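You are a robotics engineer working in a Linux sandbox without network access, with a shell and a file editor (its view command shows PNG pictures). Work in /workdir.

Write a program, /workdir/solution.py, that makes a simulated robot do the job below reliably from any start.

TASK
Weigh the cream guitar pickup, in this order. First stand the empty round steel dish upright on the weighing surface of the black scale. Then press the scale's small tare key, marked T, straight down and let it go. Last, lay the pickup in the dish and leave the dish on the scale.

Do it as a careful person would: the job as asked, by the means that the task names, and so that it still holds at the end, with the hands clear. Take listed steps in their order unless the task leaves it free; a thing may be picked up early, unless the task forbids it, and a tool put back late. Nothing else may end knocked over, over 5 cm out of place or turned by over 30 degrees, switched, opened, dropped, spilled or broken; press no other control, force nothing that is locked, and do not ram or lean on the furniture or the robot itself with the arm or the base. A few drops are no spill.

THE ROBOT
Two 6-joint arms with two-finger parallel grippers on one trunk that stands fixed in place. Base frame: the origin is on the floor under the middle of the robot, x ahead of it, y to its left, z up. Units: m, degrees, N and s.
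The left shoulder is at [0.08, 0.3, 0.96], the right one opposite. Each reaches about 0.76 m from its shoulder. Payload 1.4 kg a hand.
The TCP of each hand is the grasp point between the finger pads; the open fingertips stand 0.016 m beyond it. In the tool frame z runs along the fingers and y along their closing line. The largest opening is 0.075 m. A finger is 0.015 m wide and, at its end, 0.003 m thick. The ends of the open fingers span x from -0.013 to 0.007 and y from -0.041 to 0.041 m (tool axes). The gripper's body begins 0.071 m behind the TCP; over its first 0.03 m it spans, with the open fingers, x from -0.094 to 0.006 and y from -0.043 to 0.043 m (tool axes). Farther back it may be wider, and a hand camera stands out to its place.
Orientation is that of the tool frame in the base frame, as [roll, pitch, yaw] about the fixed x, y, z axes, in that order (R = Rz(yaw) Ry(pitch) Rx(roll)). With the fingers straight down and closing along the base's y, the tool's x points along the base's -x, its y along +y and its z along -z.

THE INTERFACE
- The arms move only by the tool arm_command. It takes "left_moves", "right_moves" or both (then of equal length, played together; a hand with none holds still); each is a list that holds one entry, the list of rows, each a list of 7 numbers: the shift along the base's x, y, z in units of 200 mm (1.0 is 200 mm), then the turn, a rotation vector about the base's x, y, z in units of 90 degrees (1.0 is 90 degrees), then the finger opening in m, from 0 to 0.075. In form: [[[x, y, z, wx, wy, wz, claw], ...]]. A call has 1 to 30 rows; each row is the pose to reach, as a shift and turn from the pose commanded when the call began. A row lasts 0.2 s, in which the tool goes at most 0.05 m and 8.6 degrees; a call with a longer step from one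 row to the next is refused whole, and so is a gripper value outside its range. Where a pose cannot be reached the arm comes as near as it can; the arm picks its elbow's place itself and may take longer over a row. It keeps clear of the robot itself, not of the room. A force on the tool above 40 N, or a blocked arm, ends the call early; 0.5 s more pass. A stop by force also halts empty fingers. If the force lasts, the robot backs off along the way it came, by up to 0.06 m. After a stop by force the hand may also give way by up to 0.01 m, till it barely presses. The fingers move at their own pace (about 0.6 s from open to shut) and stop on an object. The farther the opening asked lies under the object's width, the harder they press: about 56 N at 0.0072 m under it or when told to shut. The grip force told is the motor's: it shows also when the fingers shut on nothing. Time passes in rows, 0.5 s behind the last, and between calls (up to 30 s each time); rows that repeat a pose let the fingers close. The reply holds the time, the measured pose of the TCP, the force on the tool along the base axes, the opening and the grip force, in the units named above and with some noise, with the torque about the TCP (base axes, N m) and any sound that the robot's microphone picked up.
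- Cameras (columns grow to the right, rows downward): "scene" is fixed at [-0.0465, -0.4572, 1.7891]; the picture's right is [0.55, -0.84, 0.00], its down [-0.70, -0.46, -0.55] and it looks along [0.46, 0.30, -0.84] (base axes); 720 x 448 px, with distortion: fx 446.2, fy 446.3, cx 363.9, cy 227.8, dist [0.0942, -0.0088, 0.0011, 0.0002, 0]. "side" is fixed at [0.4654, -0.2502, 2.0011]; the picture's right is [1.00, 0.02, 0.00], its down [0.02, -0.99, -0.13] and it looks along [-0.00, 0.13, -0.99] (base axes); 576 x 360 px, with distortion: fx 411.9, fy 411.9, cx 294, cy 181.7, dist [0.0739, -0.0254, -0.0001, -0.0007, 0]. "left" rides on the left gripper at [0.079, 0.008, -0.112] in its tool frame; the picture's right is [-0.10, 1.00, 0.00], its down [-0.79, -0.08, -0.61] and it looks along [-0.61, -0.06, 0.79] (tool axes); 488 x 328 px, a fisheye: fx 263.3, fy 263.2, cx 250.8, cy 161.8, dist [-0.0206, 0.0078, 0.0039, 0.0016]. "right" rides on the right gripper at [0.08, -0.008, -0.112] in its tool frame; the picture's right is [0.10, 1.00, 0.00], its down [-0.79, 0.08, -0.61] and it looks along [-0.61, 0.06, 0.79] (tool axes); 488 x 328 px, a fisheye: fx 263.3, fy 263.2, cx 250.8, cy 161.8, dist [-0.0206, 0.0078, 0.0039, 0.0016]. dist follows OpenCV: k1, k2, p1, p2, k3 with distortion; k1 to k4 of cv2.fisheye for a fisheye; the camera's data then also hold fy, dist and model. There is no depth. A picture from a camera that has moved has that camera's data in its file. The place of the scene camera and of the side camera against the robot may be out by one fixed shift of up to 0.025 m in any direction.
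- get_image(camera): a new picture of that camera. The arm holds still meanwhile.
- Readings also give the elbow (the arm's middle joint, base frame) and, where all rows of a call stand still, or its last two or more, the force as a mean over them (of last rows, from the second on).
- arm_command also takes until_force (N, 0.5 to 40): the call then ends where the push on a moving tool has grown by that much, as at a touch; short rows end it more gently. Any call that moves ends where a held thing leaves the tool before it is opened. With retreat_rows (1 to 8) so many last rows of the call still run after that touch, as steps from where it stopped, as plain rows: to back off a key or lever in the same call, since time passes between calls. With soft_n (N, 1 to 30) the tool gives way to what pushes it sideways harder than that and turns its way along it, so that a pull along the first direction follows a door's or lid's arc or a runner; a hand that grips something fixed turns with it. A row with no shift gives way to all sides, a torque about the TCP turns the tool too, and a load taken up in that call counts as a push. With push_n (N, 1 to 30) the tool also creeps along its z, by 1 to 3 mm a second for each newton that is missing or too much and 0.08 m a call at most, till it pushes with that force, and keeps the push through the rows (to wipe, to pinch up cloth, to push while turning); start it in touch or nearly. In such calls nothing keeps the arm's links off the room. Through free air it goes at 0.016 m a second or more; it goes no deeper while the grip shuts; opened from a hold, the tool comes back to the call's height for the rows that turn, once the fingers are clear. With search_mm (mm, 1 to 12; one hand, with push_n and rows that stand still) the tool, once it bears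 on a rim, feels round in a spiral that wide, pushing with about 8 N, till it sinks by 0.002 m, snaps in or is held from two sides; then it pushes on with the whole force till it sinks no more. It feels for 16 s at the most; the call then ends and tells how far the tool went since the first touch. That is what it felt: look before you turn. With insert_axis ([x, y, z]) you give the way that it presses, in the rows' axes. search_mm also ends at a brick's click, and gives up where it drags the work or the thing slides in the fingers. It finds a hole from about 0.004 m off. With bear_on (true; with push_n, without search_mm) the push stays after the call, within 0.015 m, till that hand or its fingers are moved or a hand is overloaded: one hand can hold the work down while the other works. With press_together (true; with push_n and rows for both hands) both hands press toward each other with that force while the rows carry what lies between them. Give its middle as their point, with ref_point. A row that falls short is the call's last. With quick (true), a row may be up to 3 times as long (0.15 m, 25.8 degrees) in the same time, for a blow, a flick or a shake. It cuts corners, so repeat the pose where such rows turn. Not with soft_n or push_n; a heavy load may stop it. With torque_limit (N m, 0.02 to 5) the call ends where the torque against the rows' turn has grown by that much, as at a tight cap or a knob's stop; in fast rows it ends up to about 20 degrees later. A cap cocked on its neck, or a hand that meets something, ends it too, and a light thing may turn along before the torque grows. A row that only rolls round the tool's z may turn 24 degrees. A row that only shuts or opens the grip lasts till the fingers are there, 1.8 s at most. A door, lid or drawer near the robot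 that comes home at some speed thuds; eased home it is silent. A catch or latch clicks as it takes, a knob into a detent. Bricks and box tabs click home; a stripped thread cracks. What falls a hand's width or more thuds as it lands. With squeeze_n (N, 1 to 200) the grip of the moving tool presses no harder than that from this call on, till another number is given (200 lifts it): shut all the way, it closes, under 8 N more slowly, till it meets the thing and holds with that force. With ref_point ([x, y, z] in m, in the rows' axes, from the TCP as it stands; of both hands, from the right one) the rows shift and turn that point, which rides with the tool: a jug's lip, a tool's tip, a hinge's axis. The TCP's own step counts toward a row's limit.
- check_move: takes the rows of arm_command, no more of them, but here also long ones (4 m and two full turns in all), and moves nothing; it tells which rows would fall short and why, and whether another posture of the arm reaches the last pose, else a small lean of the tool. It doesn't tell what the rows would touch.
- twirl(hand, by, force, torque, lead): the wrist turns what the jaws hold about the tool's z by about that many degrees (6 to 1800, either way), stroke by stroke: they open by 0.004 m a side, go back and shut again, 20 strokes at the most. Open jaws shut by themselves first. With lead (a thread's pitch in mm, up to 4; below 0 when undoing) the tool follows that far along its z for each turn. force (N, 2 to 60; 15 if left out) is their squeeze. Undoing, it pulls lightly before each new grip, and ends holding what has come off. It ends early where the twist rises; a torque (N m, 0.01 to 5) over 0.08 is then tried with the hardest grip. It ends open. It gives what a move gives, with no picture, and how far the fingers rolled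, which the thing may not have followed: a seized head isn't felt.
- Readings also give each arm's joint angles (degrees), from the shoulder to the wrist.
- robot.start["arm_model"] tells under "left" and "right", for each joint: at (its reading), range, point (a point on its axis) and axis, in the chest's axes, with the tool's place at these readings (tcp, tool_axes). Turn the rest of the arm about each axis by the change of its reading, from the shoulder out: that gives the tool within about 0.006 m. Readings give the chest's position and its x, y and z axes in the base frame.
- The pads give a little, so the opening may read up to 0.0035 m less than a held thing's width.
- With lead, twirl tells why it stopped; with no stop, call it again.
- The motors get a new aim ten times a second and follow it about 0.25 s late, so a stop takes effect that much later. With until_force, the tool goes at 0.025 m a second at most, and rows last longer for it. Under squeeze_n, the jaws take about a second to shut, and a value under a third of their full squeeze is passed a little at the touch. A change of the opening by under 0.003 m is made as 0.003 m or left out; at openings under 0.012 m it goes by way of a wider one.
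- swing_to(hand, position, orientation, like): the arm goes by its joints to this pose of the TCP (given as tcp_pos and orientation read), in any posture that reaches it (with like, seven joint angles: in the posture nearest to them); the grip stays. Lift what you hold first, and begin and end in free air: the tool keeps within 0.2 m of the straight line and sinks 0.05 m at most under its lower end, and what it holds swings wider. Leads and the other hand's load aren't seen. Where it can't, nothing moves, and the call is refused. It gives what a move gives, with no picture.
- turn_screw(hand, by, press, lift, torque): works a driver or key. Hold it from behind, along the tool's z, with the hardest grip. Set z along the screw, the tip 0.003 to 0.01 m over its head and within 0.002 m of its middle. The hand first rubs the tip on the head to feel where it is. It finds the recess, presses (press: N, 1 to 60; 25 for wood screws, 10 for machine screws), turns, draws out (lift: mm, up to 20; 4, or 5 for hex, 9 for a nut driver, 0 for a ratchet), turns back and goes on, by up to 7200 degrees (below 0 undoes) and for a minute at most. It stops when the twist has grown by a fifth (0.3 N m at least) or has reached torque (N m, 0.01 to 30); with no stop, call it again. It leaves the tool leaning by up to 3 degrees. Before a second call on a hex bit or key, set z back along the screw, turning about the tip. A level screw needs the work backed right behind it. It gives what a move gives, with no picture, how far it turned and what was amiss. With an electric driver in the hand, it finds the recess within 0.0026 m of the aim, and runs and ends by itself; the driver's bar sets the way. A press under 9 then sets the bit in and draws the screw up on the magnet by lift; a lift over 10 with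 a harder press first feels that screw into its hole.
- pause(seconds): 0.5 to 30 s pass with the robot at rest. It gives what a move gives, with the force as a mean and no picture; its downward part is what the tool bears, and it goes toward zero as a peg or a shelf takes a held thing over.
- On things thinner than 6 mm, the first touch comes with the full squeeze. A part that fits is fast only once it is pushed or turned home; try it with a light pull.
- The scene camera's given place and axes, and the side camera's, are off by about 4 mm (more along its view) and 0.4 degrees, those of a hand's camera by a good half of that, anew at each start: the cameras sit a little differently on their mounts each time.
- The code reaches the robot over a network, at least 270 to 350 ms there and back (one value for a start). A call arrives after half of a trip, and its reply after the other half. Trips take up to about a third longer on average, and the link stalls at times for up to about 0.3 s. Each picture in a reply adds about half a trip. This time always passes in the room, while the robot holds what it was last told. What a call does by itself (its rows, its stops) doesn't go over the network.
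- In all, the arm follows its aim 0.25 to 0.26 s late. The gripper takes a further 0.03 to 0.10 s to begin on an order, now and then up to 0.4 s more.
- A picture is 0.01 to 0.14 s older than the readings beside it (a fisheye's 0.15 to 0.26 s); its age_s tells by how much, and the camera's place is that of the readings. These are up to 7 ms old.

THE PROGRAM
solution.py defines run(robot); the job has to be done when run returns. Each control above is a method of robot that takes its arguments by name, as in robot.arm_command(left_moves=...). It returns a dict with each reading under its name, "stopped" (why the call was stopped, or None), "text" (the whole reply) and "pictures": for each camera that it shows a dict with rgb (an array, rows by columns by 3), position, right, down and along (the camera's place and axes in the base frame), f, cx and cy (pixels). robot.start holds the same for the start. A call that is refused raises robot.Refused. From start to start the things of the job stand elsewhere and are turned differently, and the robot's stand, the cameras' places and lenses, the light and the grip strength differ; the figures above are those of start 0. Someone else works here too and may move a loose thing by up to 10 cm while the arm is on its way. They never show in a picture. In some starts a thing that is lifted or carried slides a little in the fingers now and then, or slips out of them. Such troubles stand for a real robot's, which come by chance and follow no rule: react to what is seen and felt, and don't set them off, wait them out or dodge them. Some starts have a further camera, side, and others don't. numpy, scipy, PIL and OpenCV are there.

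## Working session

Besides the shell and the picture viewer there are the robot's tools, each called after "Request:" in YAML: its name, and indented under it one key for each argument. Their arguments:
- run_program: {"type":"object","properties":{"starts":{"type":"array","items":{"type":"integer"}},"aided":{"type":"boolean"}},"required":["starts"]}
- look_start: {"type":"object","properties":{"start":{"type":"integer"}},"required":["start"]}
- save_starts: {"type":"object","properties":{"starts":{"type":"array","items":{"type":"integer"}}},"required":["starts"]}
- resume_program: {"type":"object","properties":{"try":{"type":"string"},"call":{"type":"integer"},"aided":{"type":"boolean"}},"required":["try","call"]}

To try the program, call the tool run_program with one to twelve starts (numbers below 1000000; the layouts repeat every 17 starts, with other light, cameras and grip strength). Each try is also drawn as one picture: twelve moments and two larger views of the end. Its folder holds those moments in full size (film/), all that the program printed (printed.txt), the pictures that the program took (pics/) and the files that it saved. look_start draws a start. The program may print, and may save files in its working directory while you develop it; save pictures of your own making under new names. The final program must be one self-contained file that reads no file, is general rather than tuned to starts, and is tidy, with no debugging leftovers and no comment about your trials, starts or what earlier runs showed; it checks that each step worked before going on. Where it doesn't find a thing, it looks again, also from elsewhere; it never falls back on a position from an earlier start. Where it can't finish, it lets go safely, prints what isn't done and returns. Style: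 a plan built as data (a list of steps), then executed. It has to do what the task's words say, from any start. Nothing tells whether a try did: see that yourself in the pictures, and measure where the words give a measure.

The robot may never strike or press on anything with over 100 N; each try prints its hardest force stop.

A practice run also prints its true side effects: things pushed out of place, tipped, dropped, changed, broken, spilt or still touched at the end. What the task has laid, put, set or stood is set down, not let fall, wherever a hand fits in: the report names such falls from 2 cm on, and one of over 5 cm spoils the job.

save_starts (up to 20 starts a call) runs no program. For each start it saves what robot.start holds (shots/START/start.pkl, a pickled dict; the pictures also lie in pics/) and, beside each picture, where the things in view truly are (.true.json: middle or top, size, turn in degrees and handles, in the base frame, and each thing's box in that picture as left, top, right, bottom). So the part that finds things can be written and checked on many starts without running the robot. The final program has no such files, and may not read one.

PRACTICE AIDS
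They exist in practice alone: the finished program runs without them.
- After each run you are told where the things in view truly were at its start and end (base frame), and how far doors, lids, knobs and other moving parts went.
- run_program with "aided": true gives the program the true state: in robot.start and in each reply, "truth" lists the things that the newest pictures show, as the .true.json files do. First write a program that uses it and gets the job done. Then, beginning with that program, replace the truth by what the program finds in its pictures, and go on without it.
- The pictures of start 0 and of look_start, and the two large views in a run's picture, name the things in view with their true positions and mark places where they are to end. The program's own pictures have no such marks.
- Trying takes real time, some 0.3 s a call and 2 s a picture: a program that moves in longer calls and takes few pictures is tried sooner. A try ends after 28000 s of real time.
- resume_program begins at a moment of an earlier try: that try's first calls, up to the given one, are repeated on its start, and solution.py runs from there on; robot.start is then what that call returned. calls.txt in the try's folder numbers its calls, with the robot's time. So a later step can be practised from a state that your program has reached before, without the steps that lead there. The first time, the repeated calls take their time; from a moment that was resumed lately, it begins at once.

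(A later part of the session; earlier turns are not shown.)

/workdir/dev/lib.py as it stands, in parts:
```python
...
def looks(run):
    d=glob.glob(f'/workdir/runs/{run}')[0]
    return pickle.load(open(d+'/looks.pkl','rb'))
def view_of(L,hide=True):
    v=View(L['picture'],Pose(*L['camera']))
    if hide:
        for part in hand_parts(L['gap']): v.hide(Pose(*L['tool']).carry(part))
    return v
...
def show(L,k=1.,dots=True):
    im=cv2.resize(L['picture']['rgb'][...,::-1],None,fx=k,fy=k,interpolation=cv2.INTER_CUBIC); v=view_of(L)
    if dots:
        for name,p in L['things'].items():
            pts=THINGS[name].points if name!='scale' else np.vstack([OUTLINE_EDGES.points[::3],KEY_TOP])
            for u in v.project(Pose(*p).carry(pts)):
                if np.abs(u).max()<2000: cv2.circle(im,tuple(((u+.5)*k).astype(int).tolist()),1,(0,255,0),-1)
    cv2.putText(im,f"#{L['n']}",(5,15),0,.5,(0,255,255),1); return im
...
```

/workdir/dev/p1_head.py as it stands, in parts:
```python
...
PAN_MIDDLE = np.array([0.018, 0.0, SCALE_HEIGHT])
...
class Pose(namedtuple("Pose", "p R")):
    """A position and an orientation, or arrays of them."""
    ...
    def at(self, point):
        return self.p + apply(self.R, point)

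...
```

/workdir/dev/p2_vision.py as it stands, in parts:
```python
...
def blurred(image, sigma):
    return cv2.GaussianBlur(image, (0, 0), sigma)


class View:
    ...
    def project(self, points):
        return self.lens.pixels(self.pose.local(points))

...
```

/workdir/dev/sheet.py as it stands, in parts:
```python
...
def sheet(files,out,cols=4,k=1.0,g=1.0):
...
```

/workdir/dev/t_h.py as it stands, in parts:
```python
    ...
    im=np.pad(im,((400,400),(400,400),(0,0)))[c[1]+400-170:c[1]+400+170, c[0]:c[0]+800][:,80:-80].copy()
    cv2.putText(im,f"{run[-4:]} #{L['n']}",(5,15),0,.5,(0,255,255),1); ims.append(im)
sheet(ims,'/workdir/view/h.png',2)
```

Request:
run_program:
  starts: [2006,2007,2008,2009,2010,2011,2012,2013,2014,2015,2016,2017]

```text
start 2006: the program ran to its end; ended at 203 s after 83 calls; force stops 0; side effects: none; picture: runs/023_start2006/film.png
truly, at the start (base frame, m): steel parts dish middle [0.529, -0.377, 0.921], turned -102.0 degrees; bench scale pan top [0.608, 0.03, 0.918], turned -90.0 degrees; bench scale tare button middle [0.504, -0.025, 0.919], slid to -0.0 (shut 0.0, open 0.002); cream humbucker pickup middle [0.644, -0.17, 0.909], turned 64.0 degrees; parts dish top [0.529, -0.377, 0.914], turned -102.0 degrees; bench scale middle [0.59, 0.03, 0.909], turned -90.0 degrees
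truly, at the end (base frame, m): steel parts dish middle [0.608, 0.031, 0.939], turned -19.0 degrees; bench scale pan top [0.608, 0.03, 0.918], turned -90.0 degrees; bench scale tare button middle [0.504, -0.025, 0.919], slid to -0.0 (shut 0.0, open 0.002); cream humbucker pickup middle [0.611, 0.029, 0.941], turned 32.0 degrees; parts dish top [0.608, 0.031, 0.932], turned -19.0 degrees; bench scale middle [0.59, 0.03, 0.909], turned -90.0 degrees; potentiometer middle [0.794, -0.362, 1.073], turned 180.0 degrees; amber control knob middle [0.795, -0.362, 0.993], turned -180.0 degrees; potentiometer middle [0.794, -0.265, 1.073], turned 180.0 degrees; black control knob middle [0.794, -0.265, 0.993], turned -180.0 degrees; third second parts cabinet drawer middle [0.813, -0.361, 1.002], slid to 0.0 (shut 0.0, open 0.125); second second parts cabinet drawer middle [0.813, -0.361, 1.075], slid to 0.0 (shut 0.0, open 0.125); third left parts cabinet drawer middle [0.813, -0.264, 1.002], slid to 0.0 (shut 0.0, open 0.125); second left parts cabinet drawer middle [0.813, -0.264, 1.075], slid to 0.0 (shut 0.0, open 0.125); bottom second parts cabinet drawer middle [0.813, -0.361, 0.929], slid to 0.0 (shut 0.0, open 0.125); third third parts cabinet drawer middle [0.813, -0.458, 1.002], slid to 0.0 (shut 0.0, open 0.125)
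truly, parts that move: bench scale tare button slides from 0 (shut) to 2 (open) mm: -0 at the start, -0 to 2 on the way, -0 at the end; third second parts cabinet drawer slides from 0 (shut) to 125 (open) mm: 0 at the start, 0 to 0 on the way, 0 at the end; second second parts cabinet drawer slides from 0 (shut) to 125 (open) mm: 0 at the start, 0 to 0 on the way, 0 at the end; third left parts cabinet drawer slides from 0 (shut) to 125 (open) mm: 0 at the start, 0 to 0 on the way, 0 at the end; second left parts cabinet drawer slides from 0 (shut) to 125 (open) mm: 0 at the start, 0 to 0 on the way, 0 at the end; bottom second parts cabinet drawer slides from 0 (shut) to 125 (open) mm: 0 at the start, 0 to 0 on the way, 0 at the end; third third parts cabinet drawer slides from 0 (shut) to 125 (open) mm: 0 at the start, 0 to 0 on the way, 0 at the end; bottom left parts cabinet drawer slides from 0 (shut) to 125 (open) mm: 0 at the start, 0 to 0 on the way, 0 at the end
Trying to lay the pickup in the dish: the pickup is not where it was.
Done: the pickup lies in the dish on the tared scale.

start 2007: the program ran to its end; ended at 205 s after 88 calls; force stops 0; side effects: none; picture: runs/023_start2007/film.png
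truly, at the start (base frame, m): steel parts dish middle [0.636, -0.367, 0.921], turned -14.0 degrees; bench scale pan top [0.608, 0.016, 0.918], turned -90.0 degrees; bench scale tare button middle [0.504, -0.039, 0.919], slid to -0.0 (shut 0.0, open 0.002); cream humbucker pickup middle [0.687, -0.21, 0.909], turned 98.0 degrees; parts dish top [0.636, -0.367, 0.914], turned -14.0 degrees; bench scale middle [0.59, 0.016, 0.909], turned -90.0 degrees
truly, at the end (base frame, m): steel parts dish middle [0.607, 0.017, 0.939], turned 34.0 degrees; bench scale pan top [0.608, 0.016, 0.918], turned -90.0 degrees; bench scale tare button middle [0.504, -0.039, 0.919], slid to -0.0 (shut 0.0, open 0.002); cream humbucker pickup middle [0.612, 0.021, 0.941], turned 121.0 degrees; parts dish top [0.607, 0.017, 0.932], turned 34.0 degrees; bench scale middle [0.59, 0.016, 0.909], turned -90.0 degrees; amber control knob middle [0.795, -0.362, 0.993], turned -180.0 degrees; potentiometer middle [0.794, -0.362, 1.073], turned 180.0 degrees; potentiometer middle [0.794, -0.265, 1.073], turned 180.0 degrees; black control knob middle [0.794, -0.265, 0.993], turned -180.0 degrees; neck screw middle [0.778, -0.268, 0.915], turned -171.0 degrees; third second parts cabinet drawer middle [0.813, -0.361, 1.002], slid to 0.0 (shut 0.0, open 0.125); second second parts cabinet drawer middle [0.813, -0.361, 1.075], slid to 0.0 (shut 0.0, open 0.125); third left parts cabinet drawer middle [0.813, -0.264, 1.002], slid to 0.0 (shut 0.0, open 0.125); bottom second parts cabinet drawer middle [0.813, -0.361, 0.929], slid to 0.0 (shut 0.0, open 0.125); second left parts cabinet drawer middle [0.813, -0.264, 1.075], slid to 0.0 (shut 0.0, open 0.125)
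truly, parts that move: bench scale tare button slides from 0 (shut) to 2 (open) mm: -0 at the start, -0 to 2 on the way, -0 at the end; third second parts cabinet drawer slides from 0 (shut) to 125 (open) mm: 0 at the start, 0 to 0 on the way, 0 at the end; second second parts cabinet drawer slides from 0 (shut) to 125 (open) mm: 0 at the start, 0 to 0 on the way, 0 at the end; third left parts cabinet drawer slides from 0 (shut) to 125 (open) mm: 0 at the start, 0 to 0 on the way, 0 at the end; second left parts cabinet drawer slides from 0 (shut) to 125 (open) mm: 0 at the start, 0 to 0 on the way, 0 at the end; bottom left parts cabinet drawer slides from 0 (shut) to 125 (open) mm: 0 at the start, 0 to 0 on the way, 0 at the end; top left parts cabinet drawer slides from 0 (shut) to 125 (open) mm: 0 at the start, 0 to 0 on the way, 0 at the end; bottom second parts cabinet drawer slides from 0 (shut) to 125 (open) mm: 0 at the start, 0 to 0 on the way, 0 at the end
Trying to lay the pickup in the dish: the pickup is not where it was.
Done: the pickup lies in the dish on the tared scale.

start 2008: the program ran to its end; ended at 183 s after 77 calls; force stops 0; side effects: none; picture: runs/023_start2008/film.png
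truly, at the start (base frame, m): steel parts dish middle [0.536, -0.453, 0.921], turned 103.0 degrees; bench scale pan top [0.608, -0.138, 0.918], turned -90.0 degrees; bench scale tare button middle [0.504, -0.193, 0.919], slid to -0.0 (shut 0.0, open 0.002); cream humbucker pickup middle [0.596, -0.29, 0.909], turned -56.0 degrees; parts dish top [0.536, -0.453, 0.914], turned 103.0 degrees
truly, at the end (base frame, m): steel parts dish middle [0.608, -0.143, 0.939], turned 139.0 degrees; bench scale pan top [0.608, -0.138, 0.918], turned -90.0 degrees; bench scale tare button middle [0.504, -0.193, 0.919], slid to -0.0 (shut 0.0, open 0.002); cream humbucker pickup middle [0.612, -0.142, 0.941], turned -74.0 degrees; parts dish top [0.608, -0.143, 0.932], turned 139.0 degrees; bench scale middle [0.59, -0.138, 0.909], turned -90.0 degrees; potentiometer middle [0.794, -0.362, 1.073], turned 180.0 degrees; amber control knob middle [0.795, -0.362, 0.993], turned -180.0 degrees; black control knob middle [0.794, -0.265, 0.993], turned -180.0 degrees; third second parts cabinet drawer middle [0.813, -0.361, 1.002], slid to 0.0 (shut 0.0, open 0.125); second second parts cabinet drawer middle [0.813, -0.361, 1.075], slid to 0.0 (shut 0.0, open 0.125); third left parts cabinet drawer middle [0.813, -0.264, 1.002], slid to 0.0 (shut 0.0, open 0.125); second left parts cabinet drawer middle [0.813, -0.264, 1.075], slid to 0.0 (shut 0.0, open 0.125); bottom second parts cabinet drawer middle [0.813, -0.361, 0.929], slid to 0.0 (shut 0.0, open 0.125); third third parts cabinet drawer middle [0.813, -0.458, 1.002], slid to 0.0 (shut 0.0, open 0.125); top second parts cabinet drawer middle [0.813, -0.361, 1.148], slid to 0.0 (shut 0.0, open 0.125)
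truly, parts that move: bench scale tare button slides from 0 (shut) to 2 (open) mm: -0 at the start, -0 to 2 on the way, -0 at the end; third second parts cabinet drawer slides from 0 (shut) to 125 (open) mm: 0 at the start, 0 to 0 on the way, 0 at the end; second second parts cabinet drawer slides from 0 (shut) to 125 (open) mm: 0 at the start, 0 to 0 on the way, 0 at the end; third left parts cabinet drawer slides from 0 (shut) to 125 (open) mm: 0 at the start, 0 to 0 on the way, 0 at the end; bottom second parts cabinet drawer slides from 0 (shut) to 125 (open) mm: 0 at the start, 0 to 0 on the way, 0 at the end; second left parts cabinet drawer slides from 0 (shut) to 125 (open) mm: 0 at the start, 0 to 0 on the way, 0 at the end; third third parts cabinet drawer slides from 0 (shut) to 125 (open) mm: 0 at the start, 0 to 0 on the way, 0 at the end; bottom left parts cabinet drawer slides from 0 (shut) to 125 (open) mm: 0 at the start, 0 to 0 on the way, 0 at the end
Done: the pickup lies in the dish on the tared scale.

start 2009: the program ran to its end; ended at 618 s after 220 calls; force stops 0; side effects: cream humbucker pickup was let fall 3 cm into its place; picture: runs/023_start2009/film.png
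truly, at the start (base frame, m): steel parts dish middle [0.589, -0.345, 0.921], turned 10.0 degrees; bench scale pan top [0.608, 0.019, 0.918], turned -90.0 degrees; bench scale tare button middle [0.504, -0.036, 0.919], slid to -0.0 (shut 0.0, open 0.002); cream humbucker pickup middle [0.532, -0.194, 0.909], turned 104.0 degrees; parts dish top [0.589, -0.345, 0.914], turned 10.0 degrees; bench scale middle [0.59, 0.019, 0.909], turned -90.0 degrees
truly, at the end (base frame, m): steel parts dish middle [0.607, 0.02, 0.939], turned 67.0 degrees; bench scale pan top [0.608, 0.019, 0.918], turned -90.0 degrees; bench scale tare button middle [0.504, -0.036, 0.919], slid to -0.0 (shut 0.0, open 0.002); cream humbucker pickup middle [0.508, -0.185, 0.918], turned 111.0 degrees; parts dish top [0.607, 0.02, 0.932], turned 67.0 degrees; bench scale middle [0.59, 0.019, 0.909], turned -90.0 degrees; potentiometer middle [0.794, -0.362, 1.073], turned 180.0 degrees; amber control knob middle [0.795, -0.362, 0.993], turned -180.0 degrees; potentiometer middle [0.794, -0.265, 1.073], turned 180.0 degrees; black control knob middle [0.794, -0.265, 0.993], turned -180.0 degrees; neck screw middle [0.778, -0.268, 0.915], turned -171.0 degrees; third second parts cabinet drawer middle [0.813, -0.361, 1.002], slid to 0.0 (shut 0.0, open 0.125); second second parts cabinet drawer middle [0.813, -0.361, 1.075], slid to 0.0 (shut 0.0, open 0.125); third left parts cabinet drawer middle [0.813, -0.264, 1.002], slid to 0.0 (shut 0.0, open 0.125); second left parts cabinet drawer middle [0.813, -0.264, 1.075], slid to 0.0 (shut 0.0, open 0.125); bottom second parts cabinet drawer middle [0.813, -0.361, 0.929], slid to 0.0 (shut 0.0, open 0.125)
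truly, parts that move: bench scale tare button slides from 0 (shut) to 2 (open) mm: -0 at the start, -0 to 2 on the way, -0 at the end; third second parts cabinet drawer slides from 0 (shut) to 125 (open) mm: 0 at the start, 0 to 0 on the way, 0 at the end; second second parts cabinet drawer slides from 0 (shut) to 125 (open) mm: 0 at the start, 0 to 0 on the way, 0 at the end; third left parts cabinet drawer slides from 0 (shut) to 125 (open) mm: 0 at the start, 0 to 0 on the way, 0 at the end; second left parts cabinet drawer slides from 0 (shut) to 125 (open) mm: 0 at the start, 0 to 0 on the way, 0 at the end; bottom second parts cabinet drawer slides from 0 (shut) to 125 (open) mm: 0 at the start, 0 to 0 on the way, 0 at the end; bottom left parts cabinet drawer slides from 0 (shut) to 125 (open) mm: 0 at the start, 0 to 0 on the way, 0 at the end; top left parts cabinet drawer slides from 0 (shut) to 125 (open) mm: 0 at the start, 0 to 0 on the way, 0 at the end
Trying to lay the pickup in the dish: the move ended early: stopped in row 4 (right hand): the held thing left the tool; the commanded pose is now the measured one.
Trying to lay the pickup in the dish: the pickup is nowhere to be seen.
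Trying to lay the pickup in the dish: the pickup is nowhere to be seen.
Trying to lay the pickup in the dish: the pickup is nowhere to be seen.
Trying to lay the pickup in the dish: the pickup is nowhere to be seen.
Trying to lay the pickup in the dish: the pickup is nowhere to be seen.
Trying to lay the pickup in the dish: the pickup is nowhere to be seen.
Trying to lay the pickup in the dish: the pickup is nowhere to be seen.
Not done: lay the pickup in the dish

start 2010: the program ran to its end; ended at 196 s after 82 calls; force stops 0; side effects: none; picture: runs/023_start2010/film.png
truly, at the start (base frame, m): steel parts dish middle [0.614, -0.358, 0.921], turned 29.0 degrees; bench scale pan top [0.572, -0.02, 0.918], turned -90.0 degrees; bench scale tare button middle [0.468, -0.075, 0.919], slid to -0.0 (shut 0.0, open 0.002); cream humbucker pickup middle [0.501, -0.218, 0.909], turned 178.0 degrees; parts dish top [0.614, -0.358, 0.914], turned 29.0 degrees; bench scale middle [0.554, -0.02, 0.909], turned -90.0 degrees
truly, at the end (base frame, m): steel parts dish middle [0.579, -0.018, 0.939], turned 72.0 degrees; bench scale pan top [0.572, -0.02, 0.918], turned -90.0 degrees; bench scale tare button middle [0.468, -0.075, 0.919], slid to -0.0 (shut 0.0, open 0.002); cream humbucker pickup middle [0.583, -0.019, 0.941], turned -152.0 degrees; parts dish top [0.579, -0.018, 0.932], turned 72.0 degrees; bench scale middle [0.554, -0.02, 0.909], turned -90.0 degrees; amber control knob middle [0.795, -0.362, 0.993], turned -180.0 degrees; third second parts cabinet drawer middle [0.813, -0.361, 1.002], slid to 0.0 (shut 0.0, open 0.125); second second parts cabinet drawer middle [0.813, -0.361, 1.075], slid to 0.0 (shut 0.0, open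 0.125); third left parts cabinet drawer middle [0.813, -0.264, 1.002], slid to 0.0 (shut 0.0, open 0.125); second left parts cabinet drawer middle [0.813, -0.264, 1.075], slid to 0.0 (shut 0.0, open 0.125); bottom second parts cabinet drawer middle [0.813, -0.361, 0.929], slid to 0.0 (shut 0.0, open 0.125); third third parts cabinet drawer middle [0.813, -0.458, 1.002], slid to 0.0 (shut 0.0, open 0.125); second third parts cabinet drawer middle [0.813, -0.458, 1.075], slid to 0.0 (shut 0.0, open 0.125); top second parts cabinet drawer middle [0.813, -0.361, 1.148], slid to 0.0 (shut 0.0, open 0.125); bottom left parts cabinet drawer middle [0.813, -0.264, 0.929], slid to 0.0 (shut 0.0, open 0.125)
truly, parts that move: bench scale tare button slides from 0 (shut) to 2 (open) mm: -0 at the start, -0 to 2 on the way, -0 at the end; third second parts cabinet drawer slides from 0 (shut) to 125 (open) mm: 0 at the start, 0 to 0 on the way, 0 at the end; second second parts cabinet drawer slides from 0 (shut) to 125 (open) mm: 0 at the start, 0 to 0 on the way, 0 at the end; third left parts cabinet drawer slides from 0 (shut) to 125 (open) mm: 0 at the start, 0 to 0 on the way, 0 at the end; second left parts cabinet drawer slides from 0 (shut) to 125 (open) mm: 0 at the start, 0 to 0 on the way, 0 at the end; bottom second parts cabinet drawer slides from 0 (shut) to 125 (open) mm: 0 at the start, 0 to 0 on the way, 0 at the end; third third parts cabinet drawer slides from 0 (shut) to 125 (open) mm: 0 at the start, 0 to 0 on the way, 0 at the end; bottom left parts cabinet drawer slides from 0 (shut) to 125 (open) mm: 0 at the start, 0 to 0 on the way, 0 at the end
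Trying to stand the dish on the scale: the dish is not where it was.
Done: the pickup lies in the dish on the tared scale.

start 2011: the program ran to its end; ended at 195 s after 85 calls; force stops 0; side effects: none; picture: runs/023_start2011/film.png
truly, at the start (base frame, m): steel parts dish middle [0.557, -0.399, 0.921], turned 123.0 degrees; bench scale pan top [0.608, 0.012, 0.918], turned -90.0 degrees; bench scale tare button middle [0.504, -0.043, 0.919], slid to -0.0 (shut 0.0, open 0.002); cream humbucker pickup middle [0.625, -0.155, 0.909], turned 149.0 degrees; parts dish top [0.557, -0.399, 0.914], turned 123.0 degrees; bench scale middle [0.59, 0.012, 0.909], turned -90.0 degrees
truly, at the end (base frame, m): steel parts dish middle [0.609, 0.016, 0.939], turned -174.0 degrees; bench scale pan top [0.608, 0.012, 0.918], turned -90.0 degrees; bench scale tare button middle [0.504, -0.043, 0.919], slid to -0.0 (shut 0.0, open 0.002); cream humbucker pickup middle [0.614, 0.016, 0.941], turned -152.0 degrees; parts dish top [0.609, 0.016, 0.932], turned -174.0 degrees; bench scale middle [0.59, 0.012, 0.909], turned -90.0 degrees; amber control knob middle [0.795, -0.362, 0.993], turned -180.0 degrees; potentiometer middle [0.794, -0.362, 1.073], turned 180.0 degrees; potentiometer middle [0.794, -0.265, 1.073], turned 180.0 degrees; black control knob middle [0.794, -0.265, 0.993], turned -180.0 degrees; neck screw middle [0.778, -0.268, 0.915], turned -171.0 degrees; third second parts cabinet drawer middle [0.813, -0.361, 1.002], slid to 0.0 (shut 0.0, open 0.125); second second parts cabinet drawer middle [0.813, -0.361, 1.075], slid to 0.0 (shut 0.0, open 0.125); third left parts cabinet drawer middle [0.813, -0.264, 1.002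], slid to 0.0 (shut 0.0, open 0.125); second left parts cabinet drawer middle [0.813, -0.264, 1.075], slid to 0.0 (shut 0.0, open 0.125); bottom second parts cabinet drawer middle [0.813, -0.361, 0.929], slid to 0.0 (shut 0.0, open 0.125)
truly, parts that move: bench scale tare button slides from 0 (shut) to 2 (open) mm: -0 at the start, -0 to 2 on the way, -0 at the end; third second parts cabinet drawer slides from 0 (shut) to 125 (open) mm: 0 at the start, 0 to 0 on the way, 0 at the end; second second parts cabinet drawer slides from 0 (shut) to 125 (open) mm: 0 at the start, 0 to 0 on the way, 0 at the end; third left parts cabinet drawer slides from 0 (shut) to 125 (open) mm: 0 at the start, 0 to 0 on the way, 0 at the end; second left parts cabinet drawer slides from 0 (shut) to 125 (open) mm: 0 at the start, 0 to 0 on the way, 0 at the end; bottom second parts cabinet drawer slides from 0 (shut) to 125 (open) mm: 0 at the start, 0 to 0 on the way, 0 at the end; bottom left parts cabinet drawer slides from 0 (shut) to 125 (open) mm: 0 at the start, 0 to 0 on the way, 0 at the end; top left parts cabinet drawer slides from 0 (shut) to 125 (open) mm: 0 at the start, 0 to 0 on the way, 0 at the end
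Done: the pickup lies in the dish on the tared scale.

start 2012: the program ran to its end; ended at 205 s after 90 calls; force stops 0; side effects: none; picture: runs/023_start2012/film.png
truly, at the start (base frame, m): steel parts dish middle [0.628, -0.339, 0.921], turned -91.0 degrees; bench scale pan top [0.608, 0.014, 0.918], turned -90.0 degrees; bench scale tare button middle [0.504, -0.041, 0.919], slid to -0.0 (shut 0.0, open 0.002); cream humbucker pickup middle [0.692, -0.163, 0.909], turned -100.0 degrees; parts dish top [0.628, -0.339, 0.914], turned -91.0 degrees; bench scale middle [0.59, 0.014, 0.909], turned -90.0 degrees; bottom left parts cabinet drawer middle [0.813, -0.264, 0.929], slid to 0.0 (shut 0.0, open 0.125); bottom second parts cabinet drawer middle [0.813, -0.361, 0.929], slid to 0.0 (shut 0.0, open 0.125); third left parts cabinet drawer middle [0.813, -0.264, 1.002], slid to 0.0 (shut 0.0, open 0.125); third second parts cabinet drawer middle [0.813, -0.361, 1.002], slid to 0.0 (shut 0.0, open 0.125); right cupboard door middle [0.457, -0.425, 0.47], turned to 0.0 degrees (shut 0.0, open 105.0); tremolo spring middle [0.8, -0.482, 0.916], turned -171.0 degrees; tremolo spring middle [0.812, -0.458, 0.916], turned -180.0 degrees; spare bridge post middle [0.8, -0.459, 0.995], turned -171.0 degrees; bottom third parts cabinet drawer middle [0.813, -0.458, 0.929], slid to 0.0 (shut 0.0, open 0.125); spare bridge post middle [0.812, -0.435, 0.995], turned 180.0 degrees
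truly, at the end (base frame, m): steel parts dish middle [0.601, 0.02, 0.939], turned -35.0 degrees; bench scale pan top [0.608, 0.014, 0.918], turned -90.0 degrees; bench scale tare button middle [0.504, -0.041, 0.919], slid to -0.0 (shut 0.0, open 0.002); cream humbucker pickup middle [0.602, 0.023, 0.941], turned -60.0 degrees; parts dish top [0.601, 0.02, 0.932], turned -35.0 degrees; bench scale middle [0.59, 0.014, 0.909], turned -90.0 degrees; amber control knob middle [0.795, -0.362, 0.993], turned -180.0 degrees; third second parts cabinet drawer middle [0.813, -0.361, 1.002], slid to 0.0 (shut 0.0, open 0.125); second second parts cabinet drawer middle [0.813, -0.361, 1.075], slid to 0.0 (shut 0.0, open 0.125); bottom second parts cabinet drawer middle [0.813, -0.361, 0.929], slid to 0.0 (shut 0.0, open 0.125); third left parts cabinet drawer middle [0.813, -0.264, 1.002], slid to 0.0 (shut 0.0, open 0.125); third third parts cabinet drawer middle [0.813, -0.458, 1.002], slid to 0.0 (shut 0.0, open 0.125); second left parts cabinet drawer middle [0.813, -0.264, 1.075], slid to 0.0 (shut 0.0, open 0.125); second third parts cabinet drawer middle [0.813, -0.458, 1.075], slid to 0.0 (shut 0.0, open 0.125); top second parts cabinet drawer middle [0.813, -0.361, 1.148], slid to 0.0 (shut 0.0, open 0.125); bottom left parts cabinet drawer middle [0.813, -0.264, 0.929], slid to 0.0 (shut 0.0, open 0.125)
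truly, parts that move: bench scale tare button slides from 0 (shut) to 2 (open) mm: -0 at the start, -0 to 2 on the way, -0 at the end; bottom left parts cabinet drawer slides from 0 (shut) to 125 (open) mm: 0 at the start, 0 to 0 on the way, 0 at the end; bottom second parts cabinet drawer slides from 0 (shut) to 125 (open) mm: 0 at the start, 0 to 0 on the way, 0 at the end; third left parts cabinet drawer slides from 0 (shut) to 125 (open) mm: 0 at the start, 0 to 0 on the way, 0 at the end; third second parts cabinet drawer slides from 0 (shut) to 125 (open) mm: 0 at the start, 0 to 0 on the way, 0 at the end; right cupboard door turns from 0 (shut) to 105 (open) degrees: 0 at the start, 0 to 0 on the way, 0 at the end; bottom third parts cabinet drawer slides from 0 (shut) to 125 (open) mm: 0 at the start, 0 to 0 on the way, 0 at the end; second left parts cabinet drawer slides from 0 (shut) to 125 (open) mm: 0 at the start, 0 to 0 on the way, 0 at the end
Done: the pickup lies in the dish on the tared scale.

start 2013: the program ran to its end; ended at 175 s after 74 calls; force stops 0; side effects: none; picture: runs/023_start2013/film.png
truly, at the start (base frame, m): steel parts dish middle [0.524, -0.393, 0.921], turned -161.0 degrees; bench scale pan top [0.608, -0.061, 0.918], turned -90.0 degrees; bench scale tare button middle [0.504, -0.116, 0.919], slid to -0.0 (shut 0.0, open 0.002); cream humbucker pickup middle [0.571, -0.197, 0.909], turned -154.0 degrees; parts dish top [0.524, -0.393, 0.914], turned -161.0 degrees; bench scale middle [0.59, -0.061, 0.909], turned -90.0 degrees
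truly, at the end (base frame, m): steel parts dish middle [0.61, -0.059, 0.939], turned -116.0 degrees; bench scale pan top [0.608, -0.061, 0.918], turned -90.0 degrees; bench scale tare button middle [0.504, -0.116, 0.919], slid to -0.0 (shut 0.0, open 0.002); cream humbucker pickup middle [0.612, -0.062, 0.941], turned -156.0 degrees; parts dish top [0.61, -0.059, 0.932], turned -116.0 degrees; bench scale middle [0.59, -0.061, 0.909], turned -90.0 degrees; amber control knob middle [0.795, -0.362, 0.993], turned -180.0 degrees; potentiometer middle [0.794, -0.362, 1.073], turned 180.0 degrees; black control knob middle [0.794, -0.265, 0.993], turned -180.0 degrees; third second parts cabinet drawer middle [0.813, -0.361, 1.002], slid to 0.0 (shut 0.0, open 0.125); second second parts cabinet drawer middle [0.813, -0.361, 1.075], slid to 0.0 (shut 0.0, open 0.125); third left parts cabinet drawer middle [0.813, -0.264, 1.002], slid to 0.0 (shut 0.0, open 0.125); second left parts cabinet drawer middle [0.813, -0.264, 1.075], slid to 0.0 (shut 0.0, open 0.125); bottom second parts cabinet drawer middle [0.813, -0.361, 0.929], slid to 0.0 (shut 0.0, open 0.125); third third parts cabinet drawer middle [0.813, -0.458, 1.002], slid to 0.0 (shut 0.0, open 0.125); second third parts cabinet drawer middle [0.813, -0.458, 1.075], slid to 0.0 (shut 0.0, open 0.125)
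truly, parts that move: bench scale tare button slides from 0 (shut) to 2 (open) mm: -0 at the start, -0 to 2 on the way, -0 at the end; third second parts cabinet drawer slides from 0 (shut) to 125 (open) mm: 0 at the start, 0 to 0 on the way, 0 at the end; second second parts cabinet drawer slides from 0 (shut) to 125 (open) mm: 0 at the start, 0 to 0 on the way, 0 at the end; third left parts cabinet drawer slides from 0 (shut) to 125 (open) mm: 0 at the start, 0 to 0 on the way, 0 at the end; second left parts cabinet drawer slides from 0 (shut) to 125 (open) mm: 0 at the start, 0 to 0 on the way, 0 at the end; bottom second parts cabinet drawer slides from 0 (shut) to 125 (open) mm: 0 at the start, 0 to 0 on the way, 0 at the end; third third parts cabinet drawer slides from 0 (shut) to 125 (open) mm: 0 at the start, 0 to 0 on the way, 0 at the end; bottom left parts cabinet drawer slides from 0 (shut) to 125 (open) mm: 0 at the start, 0 to 0 on the way, 0 at the end
Done: the pickup lies in the dish on the tared scale.

start 2014: the program ran to its end; ended at 192 s after 85 calls; force stops 0; side effects: none; picture: runs/023_start2014/film.png
truly, at the start (base frame, m): steel parts dish middle [0.654, -0.394, 0.921], turned -20.0 degrees; bench scale pan top [0.603, -0.07, 0.918], turned -90.0 degrees; bench scale tare button middle [0.499, -0.125, 0.919], slid to -0.0 (shut 0.0, open 0.002); cream humbucker pickup middle [0.64, -0.206, 0.909], turned -145.0 degrees; parts dish top [0.654, -0.394, 0.914], turned -20.0 degrees; bench scale middle [0.585, -0.07, 0.909], turned -90.0 degrees
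truly, at the end (base frame, m): steel parts dish middle [0.602, -0.072, 0.939], turned 5.0 degrees; bench scale pan top [0.603, -0.07, 0.918], turned -90.0 degrees; bench scale tare button middle [0.499, -0.125, 0.919], slid to -0.0 (shut 0.0, open 0.002); cream humbucker pickup middle [0.602, -0.074, 0.941], turned -156.0 degrees; parts dish top [0.602, -0.072, 0.932], turned 5.0 degrees; bench scale middle [0.585, -0.07, 0.909], turned -90.0 degrees; potentiometer middle [0.844, -0.315, 1.073], turned 180.0 degrees; black control knob middle [0.844, -0.315, 0.993], turned -180.0 degrees; potentiometer middle [0.844, -0.412, 1.073], turned 180.0 degrees; amber control knob middle [0.845, -0.412, 0.993], turned -180.0 degrees
truly, parts that move: bench scale tare button slides from 0 (shut) to 2 (open) mm: -0 at the start, -0 to 2 on the way, -0 at the end; third left parts cabinet drawer slides from 0 (shut) to 125 (open) mm: 0 at the start, 0 to 0 on the way, 0 at the end; bottom left parts cabinet drawer slides from 0 (shut) to 125 (open) mm: 0 at the start, 0 to 0 on the way, 0 at the end; second left parts cabinet drawer slides from 0 (shut) to 125 (open) mm: 0 at the start, 0 to 0 on the way, 0 at the end; top left parts cabinet drawer slides from 0 (shut) to 125 (open) mm: 0 at the start, 0 to 0 on the way, 0 at the end; third second parts cabinet drawer slides from 0 (shut) to 125 (open) mm: 0 at the start, 0 to 0 on the way, 0 at the end; second second parts cabinet drawer slides from 0 (shut) to 125 (open) mm: 0 at the start, 0 to 0 on the way, 0 at the end; bottom second parts cabinet drawer slides from 0 (shut) to 125 (open) mm: 0 at the start, 0 to 0 on the way, 0 at the end
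Done: the pickup lies in the dish on the tared scale.

start 2015: the program ran to its end; ended at 180 s after 80 calls; force stops 0; side effects: none; picture: runs/023_start2015/film.png
truly, at the start (base frame, m): steel parts dish middle [0.523, -0.419, 0.921], turned -44.0 degrees; bench scale pan top [0.608, -0.073, 0.918], turned -90.0 degrees; bench scale tare button middle [0.504, -0.128, 0.919], slid to -0.0 (shut 0.0, open 0.002); cream humbucker pickup middle [0.514, -0.241, 0.909], turned -161.0 degrees; parts dish top [0.523, -0.419, 0.914], turned -44.0 degrees; bench scale middle [0.59, -0.073, 0.909], turned -90.0 degrees
truly, at the end (base frame, m): steel parts dish middle [0.607, -0.072, 0.939], turned 12.0 degrees; bench scale pan top [0.608, -0.073, 0.918], turned -90.0 degrees; bench scale tare button middle [0.504, -0.128, 0.919], slid to -0.0 (shut 0.0, open 0.002); cream humbucker pickup middle [0.608, -0.072, 0.941], turned -157.0 degrees; parts dish top [0.607, -0.072, 0.932], turned 12.0 degrees; bench scale middle [0.59, -0.073, 0.909], turned -90.0 degrees; amber control knob middle [0.795, -0.362, 0.993], turned -180.0 degrees; potentiometer middle [0.794, -0.362, 1.073], turned 180.0 degrees; potentiometer middle [0.794, -0.265, 1.073], turned 180.0 degrees; black control knob middle [0.794, -0.265, 0.993], turned -180.0 degrees; neck screw middle [0.778, -0.268, 0.915], turned -171.0 degrees; third second parts cabinet drawer middle [0.813, -0.361, 1.002], slid to 0.0 (shut 0.0, open 0.125); second second parts cabinet drawer middle [0.813, -0.361, 1.075], slid to 0.0 (shut 0.0, open 0.125); spare bridge post middle [0.8, -0.459, 0.995], turned -171.0 degrees; third left parts cabinet drawer middle [0.813, -0.264, 1.002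], slid to 0.0 (shut 0.0, open 0.125); second left parts cabinet drawer middle [0.813, -0.264, 1.075], slid to 0.0 (shut 0.0, open 0.125)
truly, parts that move: bench scale tare button slides from 0 (shut) to 2 (open) mm: -0 at the start, -0 to 2 on the way, -0 at the end; third second parts cabinet drawer slides from 0 (shut) to 125 (open) mm: 0 at the start, 0 to 0 on the way, 0 at the end; second second parts cabinet drawer slides from 0 (shut) to 125 (open) mm: 0 at the start, 0 to 0 on the way, 0 at the end; third left parts cabinet drawer slides from 0 (shut) to 125 (open) mm: 0 at the start, 0 to 0 on the way, 0 at the end; second left parts cabinet drawer slides from 0 (shut) to 125 (open) mm: 0 at the start, 0 to 0 on the way, 0 at the end; bottom left parts cabinet drawer slides from 0 (shut) to 125 (open) mm: 0 at the start, 0 to 0 on the way, 0 at the end; top left parts cabinet drawer slides from 0 (shut) to 125 (open) mm: 0 at the start, 0 to 0 on the way, 0 at the end; bottom second parts cabinet drawer slides from 0 (shut) to 125 (open) mm: 0 at the start, 0 to 0 on the way, 0 at the end
Done: the pickup lies in the dish on the tared scale.

start 2016: the program ran to its end; ended at 196 s after 84 calls; force stops 0; side effects: none; picture: runs/023_start2016/film.png
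truly, at the start (base frame, m): steel parts dish middle [0.568, -0.487, 0.921], turned 156.0 degrees; bench scale pan top [0.608, -0.116, 0.918], turned -90.0 degrees; bench scale tare button middle [0.504, -0.171, 0.919], slid to -0.0 (shut 0.0, open 0.002); cream humbucker pickup middle [0.535, -0.326, 0.909], turned 26.0 degrees; parts dish top [0.568, -0.487, 0.914], turned 156.0 degrees
truly, at the end (base frame, m): steel parts dish middle [0.607, -0.115, 0.939], turned -164.0 degrees; bench scale pan top [0.608, -0.116, 0.918], turned -90.0 degrees; bench scale tare button middle [0.504, -0.171, 0.919], slid to -0.0 (shut 0.0, open 0.002); cream humbucker pickup middle [0.607, -0.116, 0.941], turned 19.0 degrees; parts dish top [0.607, -0.115, 0.932], turned -164.0 degrees; bench scale middle [0.59, -0.116, 0.909], turned -90.0 degrees; amber control knob middle [0.795, -0.362, 0.993], turned -180.0 degrees; potentiometer middle [0.794, -0.362, 1.073], turned 180.0 degrees; black control knob middle [0.794, -0.265, 0.993], turned -180.0 degrees; third second parts cabinet drawer middle [0.813, -0.361, 1.002], slid to 0.0 (shut 0.0, open 0.125); second second parts cabinet drawer middle [0.813, -0.361, 1.075], slid to 0.0 (shut 0.0, open 0.125); third left parts cabinet drawer middle [0.813, -0.264, 1.002], slid to 0.0 (shut 0.0, open 0.125); second left parts cabinet drawer middle [0.813, -0.264, 1.075], slid to 0.0 (shut 0.0, open 0.125); bottom second parts cabinet drawer middle [0.813, -0.361, 0.929], slid to 0.0 (shut 0.0, open 0.125); third third parts cabinet drawer middle [0.813, -0.458, 1.002], slid to 0.0 (shut 0.0, open 0.125); second third parts cabinet drawer middle [0.813, -0.458, 1.075], slid to 0.0 (shut 0.0, open 0.125)
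truly, parts that move: bench scale tare button slides from 0 (shut) to 2 (open) mm: -0 at the start, -0 to 2 on the way, -0 at the end; third second parts cabinet drawer slides from 0 (shut) to 125 (open) mm: 0 at the start, 0 to 0 on the way, 0 at the end; second second parts cabinet drawer slides from 0 (shut) to 125 (open) mm: 0 at the start, 0 to 0 on the way, 0 at the end; third left parts cabinet drawer slides from 0 (shut) to 125 (open) mm: 0 at the start, 0 to 0 on the way, 0 at the end; bottom second parts cabinet drawer slides from 0 (shut) to 125 (open) mm: 0 at the start, 0 to 0 on the way, 0 at the end; second left parts cabinet drawer slides from 0 (shut) to 125 (open) mm: 0 at the start, 0 to 0 on the way, 0 at the end; third third parts cabinet drawer slides from 0 (shut) to 125 (open) mm: 0 at the start, 0 to 0 on the way, 0 at the end; bottom left parts cabinet drawer slides from 0 (shut) to 125 (open) mm: 0 at the start, 0 to 0 on the way, 0 at the end
Done: the pickup lies in the dish on the tared scale.

start 2017: the program ran to its end; ended at 248 s after 102 calls; force stops 0; side effects: none; picture: runs/023_start2017/film.png
truly, at the start (base frame, m): steel parts dish middle [0.553, -0.414, 0.921], turned 30.0 degrees; bench scale pan top [0.608, 0.014, 0.918], turned -90.0 degrees; bench scale tare button middle [0.504, -0.041, 0.919], slid to -0.0 (shut 0.0, open 0.002); cream humbucker pickup middle [0.573, -0.165, 0.909], turned -174.0 degrees; parts dish top [0.553, -0.414, 0.914], turned 30.0 degrees; bench scale middle [0.59, 0.014, 0.909], turned -90.0 degrees
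truly, at the end (base frame, m): steel parts dish middle [0.608, 0.016, 0.939], turned 103.0 degrees; bench scale pan top [0.608, 0.014, 0.918], turned -90.0 degrees; bench scale tare button middle [0.504, -0.041, 0.919], slid to -0.0 (shut 0.0, open 0.002); cream humbucker pickup middle [0.603, 0.014, 0.941], turned -150.0 degrees; parts dish top [0.608, 0.016, 0.932], turned 103.0 degrees; bench scale middle [0.59, 0.014, 0.909], turned -90.0 degrees; potentiometer middle [0.794, -0.362, 1.073], turned 180.0 degrees; amber control knob middle [0.795, -0.362, 0.993], turned -180.0 degrees; black control knob middle [0.794, -0.265, 0.993], turned -180.0 degrees; third second parts cabinet drawer middle [0.813, -0.361, 1.002], slid to 0.0 (shut 0.0, open 0.125); second second parts cabinet drawer middle [0.813, -0.361, 1.075], slid to 0.0 (shut 0.0, open 0.125); third left parts cabinet drawer middle [0.813, -0.264, 1.002], slid to 0.0 (shut 0.0, open 0.125); second left parts cabinet drawer middle [0.813, -0.264, 1.075], slid to 0.0 (shut 0.0, open 0.125); bottom second parts cabinet drawer middle [0.813, -0.361, 0.929], slid to 0.0 (shut 0.0, open 0.125); third third parts cabinet drawer middle [0.813, -0.458, 1.002], slid to 0.0 (shut 0.0, open 0.125); top second parts cabinet drawer middle [0.813, -0.361, 1.148], slid to 0.0 (shut 0.0, open 0.125)
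truly, parts that move: bench scale tare button slides from 0 (shut) to 2 (open) mm: -0 at the start, -0 to 2 on the way, -0 at the end; third second parts cabinet drawer slides from 0 (shut) to 125 (open) mm: 0 at the start, 0 to 0 on the way, 0 at the end; second second parts cabinet drawer slides from 0 (shut) to 125 (open) mm: 0 at the start, 0 to 0 on the way, 0 at the end; third left parts cabinet drawer slides from 0 (shut) to 125 (open) mm: 0 at the start, 0 to 0 on the way, 0 at the end; second left parts cabinet drawer slides from 0 (shut) to 125 (open) mm: 0 at the start, 0 to 0 on the way, 0 at the end; bottom second parts cabinet drawer slides from 0 (shut) to 125 (open) mm: 0 at the start, 0 to 0 on the way, 0 at the end; third third parts cabinet drawer slides from 0 (shut) to 125 (open) mm: 0 at the start, 0 to 0 on the way, 0 at the end; bottom left parts cabinet drawer slides from 0 (shut) to 125 (open) mm: 0 at the start, 0 to 0 on the way, 0 at the end
Done: the pickup lies in the dish on the tared scale.
```

```bash
cd /workdir/runs/023_start2009; awk '/^GRASP/{f=1} f' dbg.txt | cut -c1-170 | head -32; cd /workdir/dev; python3 - <<'E'
from lib import *
Ls=looks('023_start2009'); print([L['n'] for L in Ls])
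i=[k for k,L in enumerate(Ls) if 'GRAZE' ] 
Ls=[L for L in Ls if 50<=L['n']<=95 and 'fisheye'==L['picture'].get('model')][:9]
sheet([show(L,0.9,dots=False) for L in Ls],'/workdir/view/s.png',3)
E
```

```text
GRASP cost 2.1 Grip(name='pickup', opening=0.075, least_gap=0.06, most_gap=0.072, release=0.011, weight=1.2)
== take
== approach
  #57 t137 n6 g[ 510.4 -201.7  975.2] e[-1.   0.4  0.3] a0.3 F[3.7 0.6 1.3] gap 75.0/0   
LOOK #58 scale_seen True weight False q [-0.  -0.8  0.1 -2.2 -0.7 -1.8] scale [600.2  20.9 904.2] -0.1 slack [-0.1  0.6 -0.4]
MEASURE #58 pickup score 0.67 [ 539.9 -194.   904.6] tilt 0.0 vs expected [-1.5  0.1  0. ] [ 0.   0.  -0.1] 
  #59 t140 n7 g[ 520.6 -198.7  947.2] e[-0.1  0.6 -1.1] a0.1 F[0.5 0.  1.4] gap 75.0/0   
 settle 1.2 trim [0. 0. 0. 0. 0. 0.] q [ 12.2  15.  106.6  14.2  89.7   0.8]
GRAZE score 0.57 shift in camera axes [ 1.2 -0.6  0.2]
  #61 t142 n2 g[ 520.4 -197.6  947.2] e[-1.5  0.4 -1.7] a0.4 F[-1.6 -0.1 -1.4] gap 75.0/0   
  #62 t144 n1 g[ 520.4 -197.6  947.2] e[ 0.7 -1.   0. ] a0.4 F[-1.1 -0.2 -0.3] gap 75.0/0   
 settle 1.2 trim [-0.1  0.  -0.2 -0.1  0.1  0.1] q [ 12.2  15.  106.4  14.3  90.1   1. ]
  #63 t146 n6 g[ 529.7 -195.3  925.2] e[0.8 1.2 1.9] a0.2 F[ 0.8 -0.9  2. ] gap 75.0/0   
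  #64 t148 n1 g[ 529.7 -195.3  925.2] e[ 1.3 -2.   0.2] a0.8 F[2.5 1.6 0.3] gap 75.0/0   
 settle 2.4 trim [-0.1 -0.   0.2 -0.4  0.3  0.2] q [ 12.2  18.5 107.1  10.   90.4   1.1]
  #65 t150 n3 g[ 529.7 -195.3  925.2] e[ 1.4 -2.2  0.2] a0.8 F[0.8 1.1 0.5] gap 66.6/58   
  #66 t152 n5 g[ 514.1 -201.4  964.9] e[-2.1 -0.2 -2.7] a0.6 F[-0.5  0.2 -3.6] gap 66.6/58   
  #67 t154 n1 g[ 514.1 -201.4  964.9] e[-1.4 -0.5 -2.1] a0.5 F[-0.1  1.4 -2.8] gap 66.6/58   
 settle 2.6 trim [ 0.  -0.4 -0.3 -0.6 -0.   0. ] q [ 12.2  12.4 105.7  17.9  90.8   1.2]
== move_pickup TROUBLE the move ended early: stopped in row 4 (right hand): the held thing left the tool; the commanded pose is now the measured one
== recover
== let_go
  #69 t157 n1 g[ 539.7 -167.2  997. ] e[ 0.  -0.1 -0. ] a0.0 F[ 0.2 -0.4 -0.2] gap 0.0/44   
  #70 t159 n3 g[ 539.7 -167.2  997. ] e[ 0.  -0.2 -0. ] a0.0 F[-0.5  0.8 -0.6] gap 10.9/0   
  #71 t161 n1 g[ 539.7 -167.4  997. ] e[-0.  0. -0.] a0.0 F[ 0.3 -0.3  0. ] gap 10.9/0   
  #72 t163 n6 g[ 518.1 -173.7 1047. ] e[-0.3 -0.1 -3. ] a0.1 F[ 0.6 -0.6 -2.2] gap 10.9/0   
== move_pickup
  #73 t166 n6 g[ 497.8 -177.4 1026.6] e[-1.8 -0.7 -0.6] a0.3 F[-5.  -1.8 -2.7] gap 75.0/0   
LOOK #74 scale_seen True weight False q [-0.  -0.7  0.3 -2.5 -0.7 -1.7] scale [600.8  21.1 903.3] -0.1 slack [-0.5 -1.   0.1]
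SPOT pickup None
  #75 t172 n9 g[ 400. -350. 1030.] e[0.9 0.8 0.2] a0.3 F[4.1 0.1 2.3] gap 75.0/0   
  #78 t180 n19 g[ 527.4  -32.9 1043.4] e[-2.   0.1 -0.7] a0.2 F[-4.  -3.  -1.8] gap 75.0/0   
[4, 6, 9, 11, 13, 15, 22, 26, 35, 37, 40, 54, 56, 58, 60, 74, 79, 81, 83, 85, 87, 89, 91, 93, 95, 100, 102, 104, 106, 108, 110, 112, 114, 116, 121, 123, 125, 127, 129, 131, 133, 135, 137, 142, 144, 146, 148, 150, 152, 154, 156, 158, 163, 165, 167, 169, 171, 173, 175, 177, 179, 184, 186, 188, 190, 192, 194, 196, 198, 200, 205, 207, 209, 211, 213, 215, 217, 219]
```

View /workdir/view/s.png

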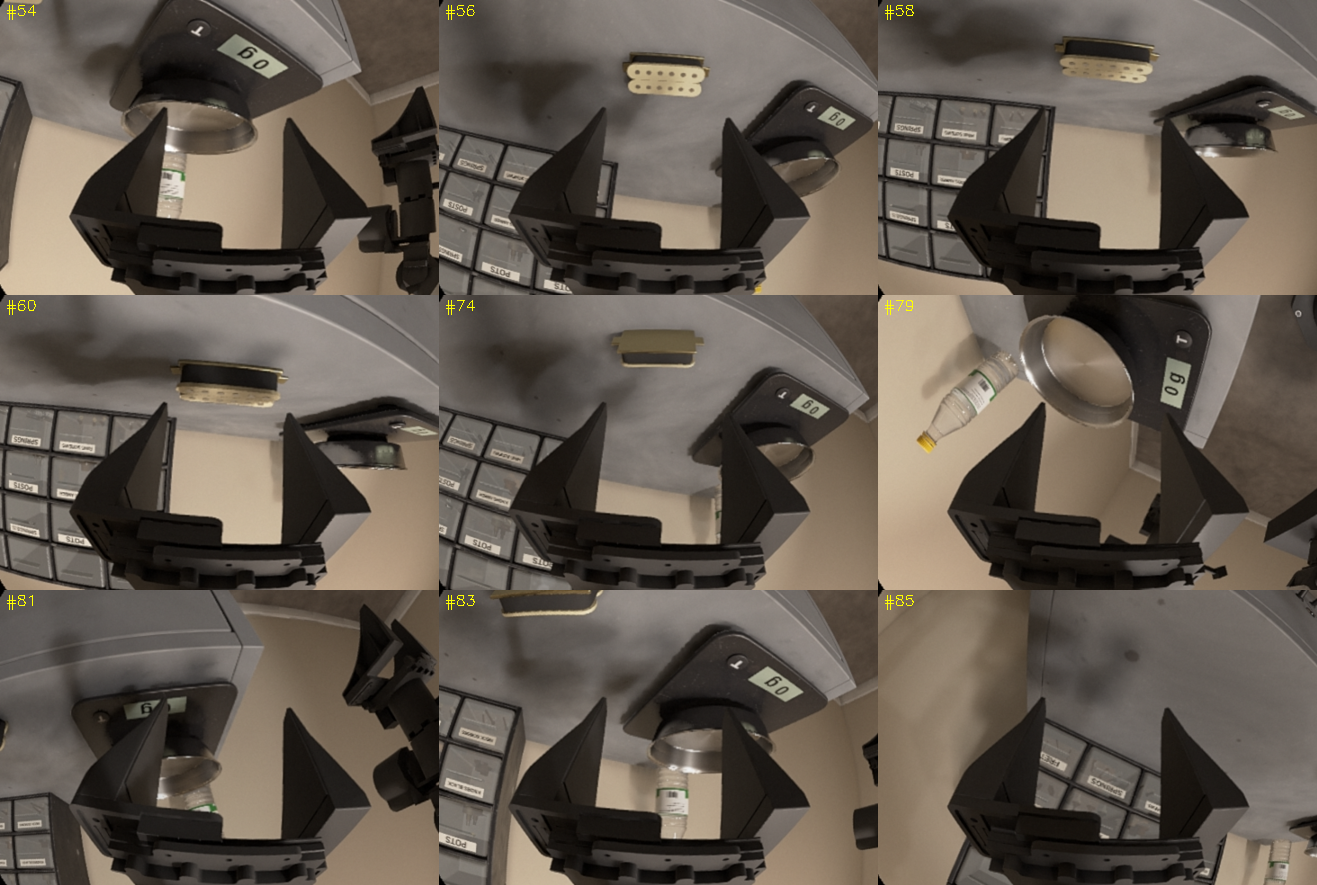

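```bash
cd /workdir/dev; python3 - <<'E'
from lib import *
ims=[]
for run,P in (('023_start2009',[.508,-.185,.918]),('019_start140',None)):
    Ls=looks(run); n=0
    for L in Ls:
        if L['picture'].get('model')!='fisheye' or L['n']<70: continue
        sc=Pose(*L['things']['scale'])
        if P is None:
            t=L['truth']['cream humbucker pickup']; pan=L['truth']['bench scale pan']['top']; c=np.array(t['centre'])
            if n==0: print(t)
        else: pan=[.608,.019,.918]; c=np.array(P)
        c=sc.at(c+PAN_MIDDLE-pan); v=view_of(L); u=v.project(c)
        if not (50<u[0]<438 and 35<u[1]<200): continue
        n+=1
        if n>4: break
        u=u.astype(int); rgb=np.pad(L['picture']['rgb'],((60,60),(80,80),(0,0)))[u[1]+10:u[1]+110,u[0]+5:u[0]+155]
        f=blurred(rgb.astype(np.float32),1); y=np.log(f[...,:2].mean(2)+25)-np.log(f[...,2]+25)
        yi=np.dstack([np.clip(128+400*(y-np.median(y)),0,255).astype(np.uint8)]*3)
        im=cv2.resize(np.hstack([rgb[...,::-1],yi]),None,fx=2.1,fy=2.1,interpolation=cv2.INTER_CUBIC); cv2.putText(im,f"{run[-4:]} #{L['n']}",(5,15),0,.5,(0,255,255),1); ims.append(im)
sheet(ims,'/workdir/view/s.png',2)
E
```

```text
{'name': 'cream humbucker pickup', 'centre': [0.535, -0.19, 0.918], 'size': [0.083, 0.036, 0.018], 'yaw': -138.0, 'tilt': 91, 'foot_top_z': [0.9, 0.936]}
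```

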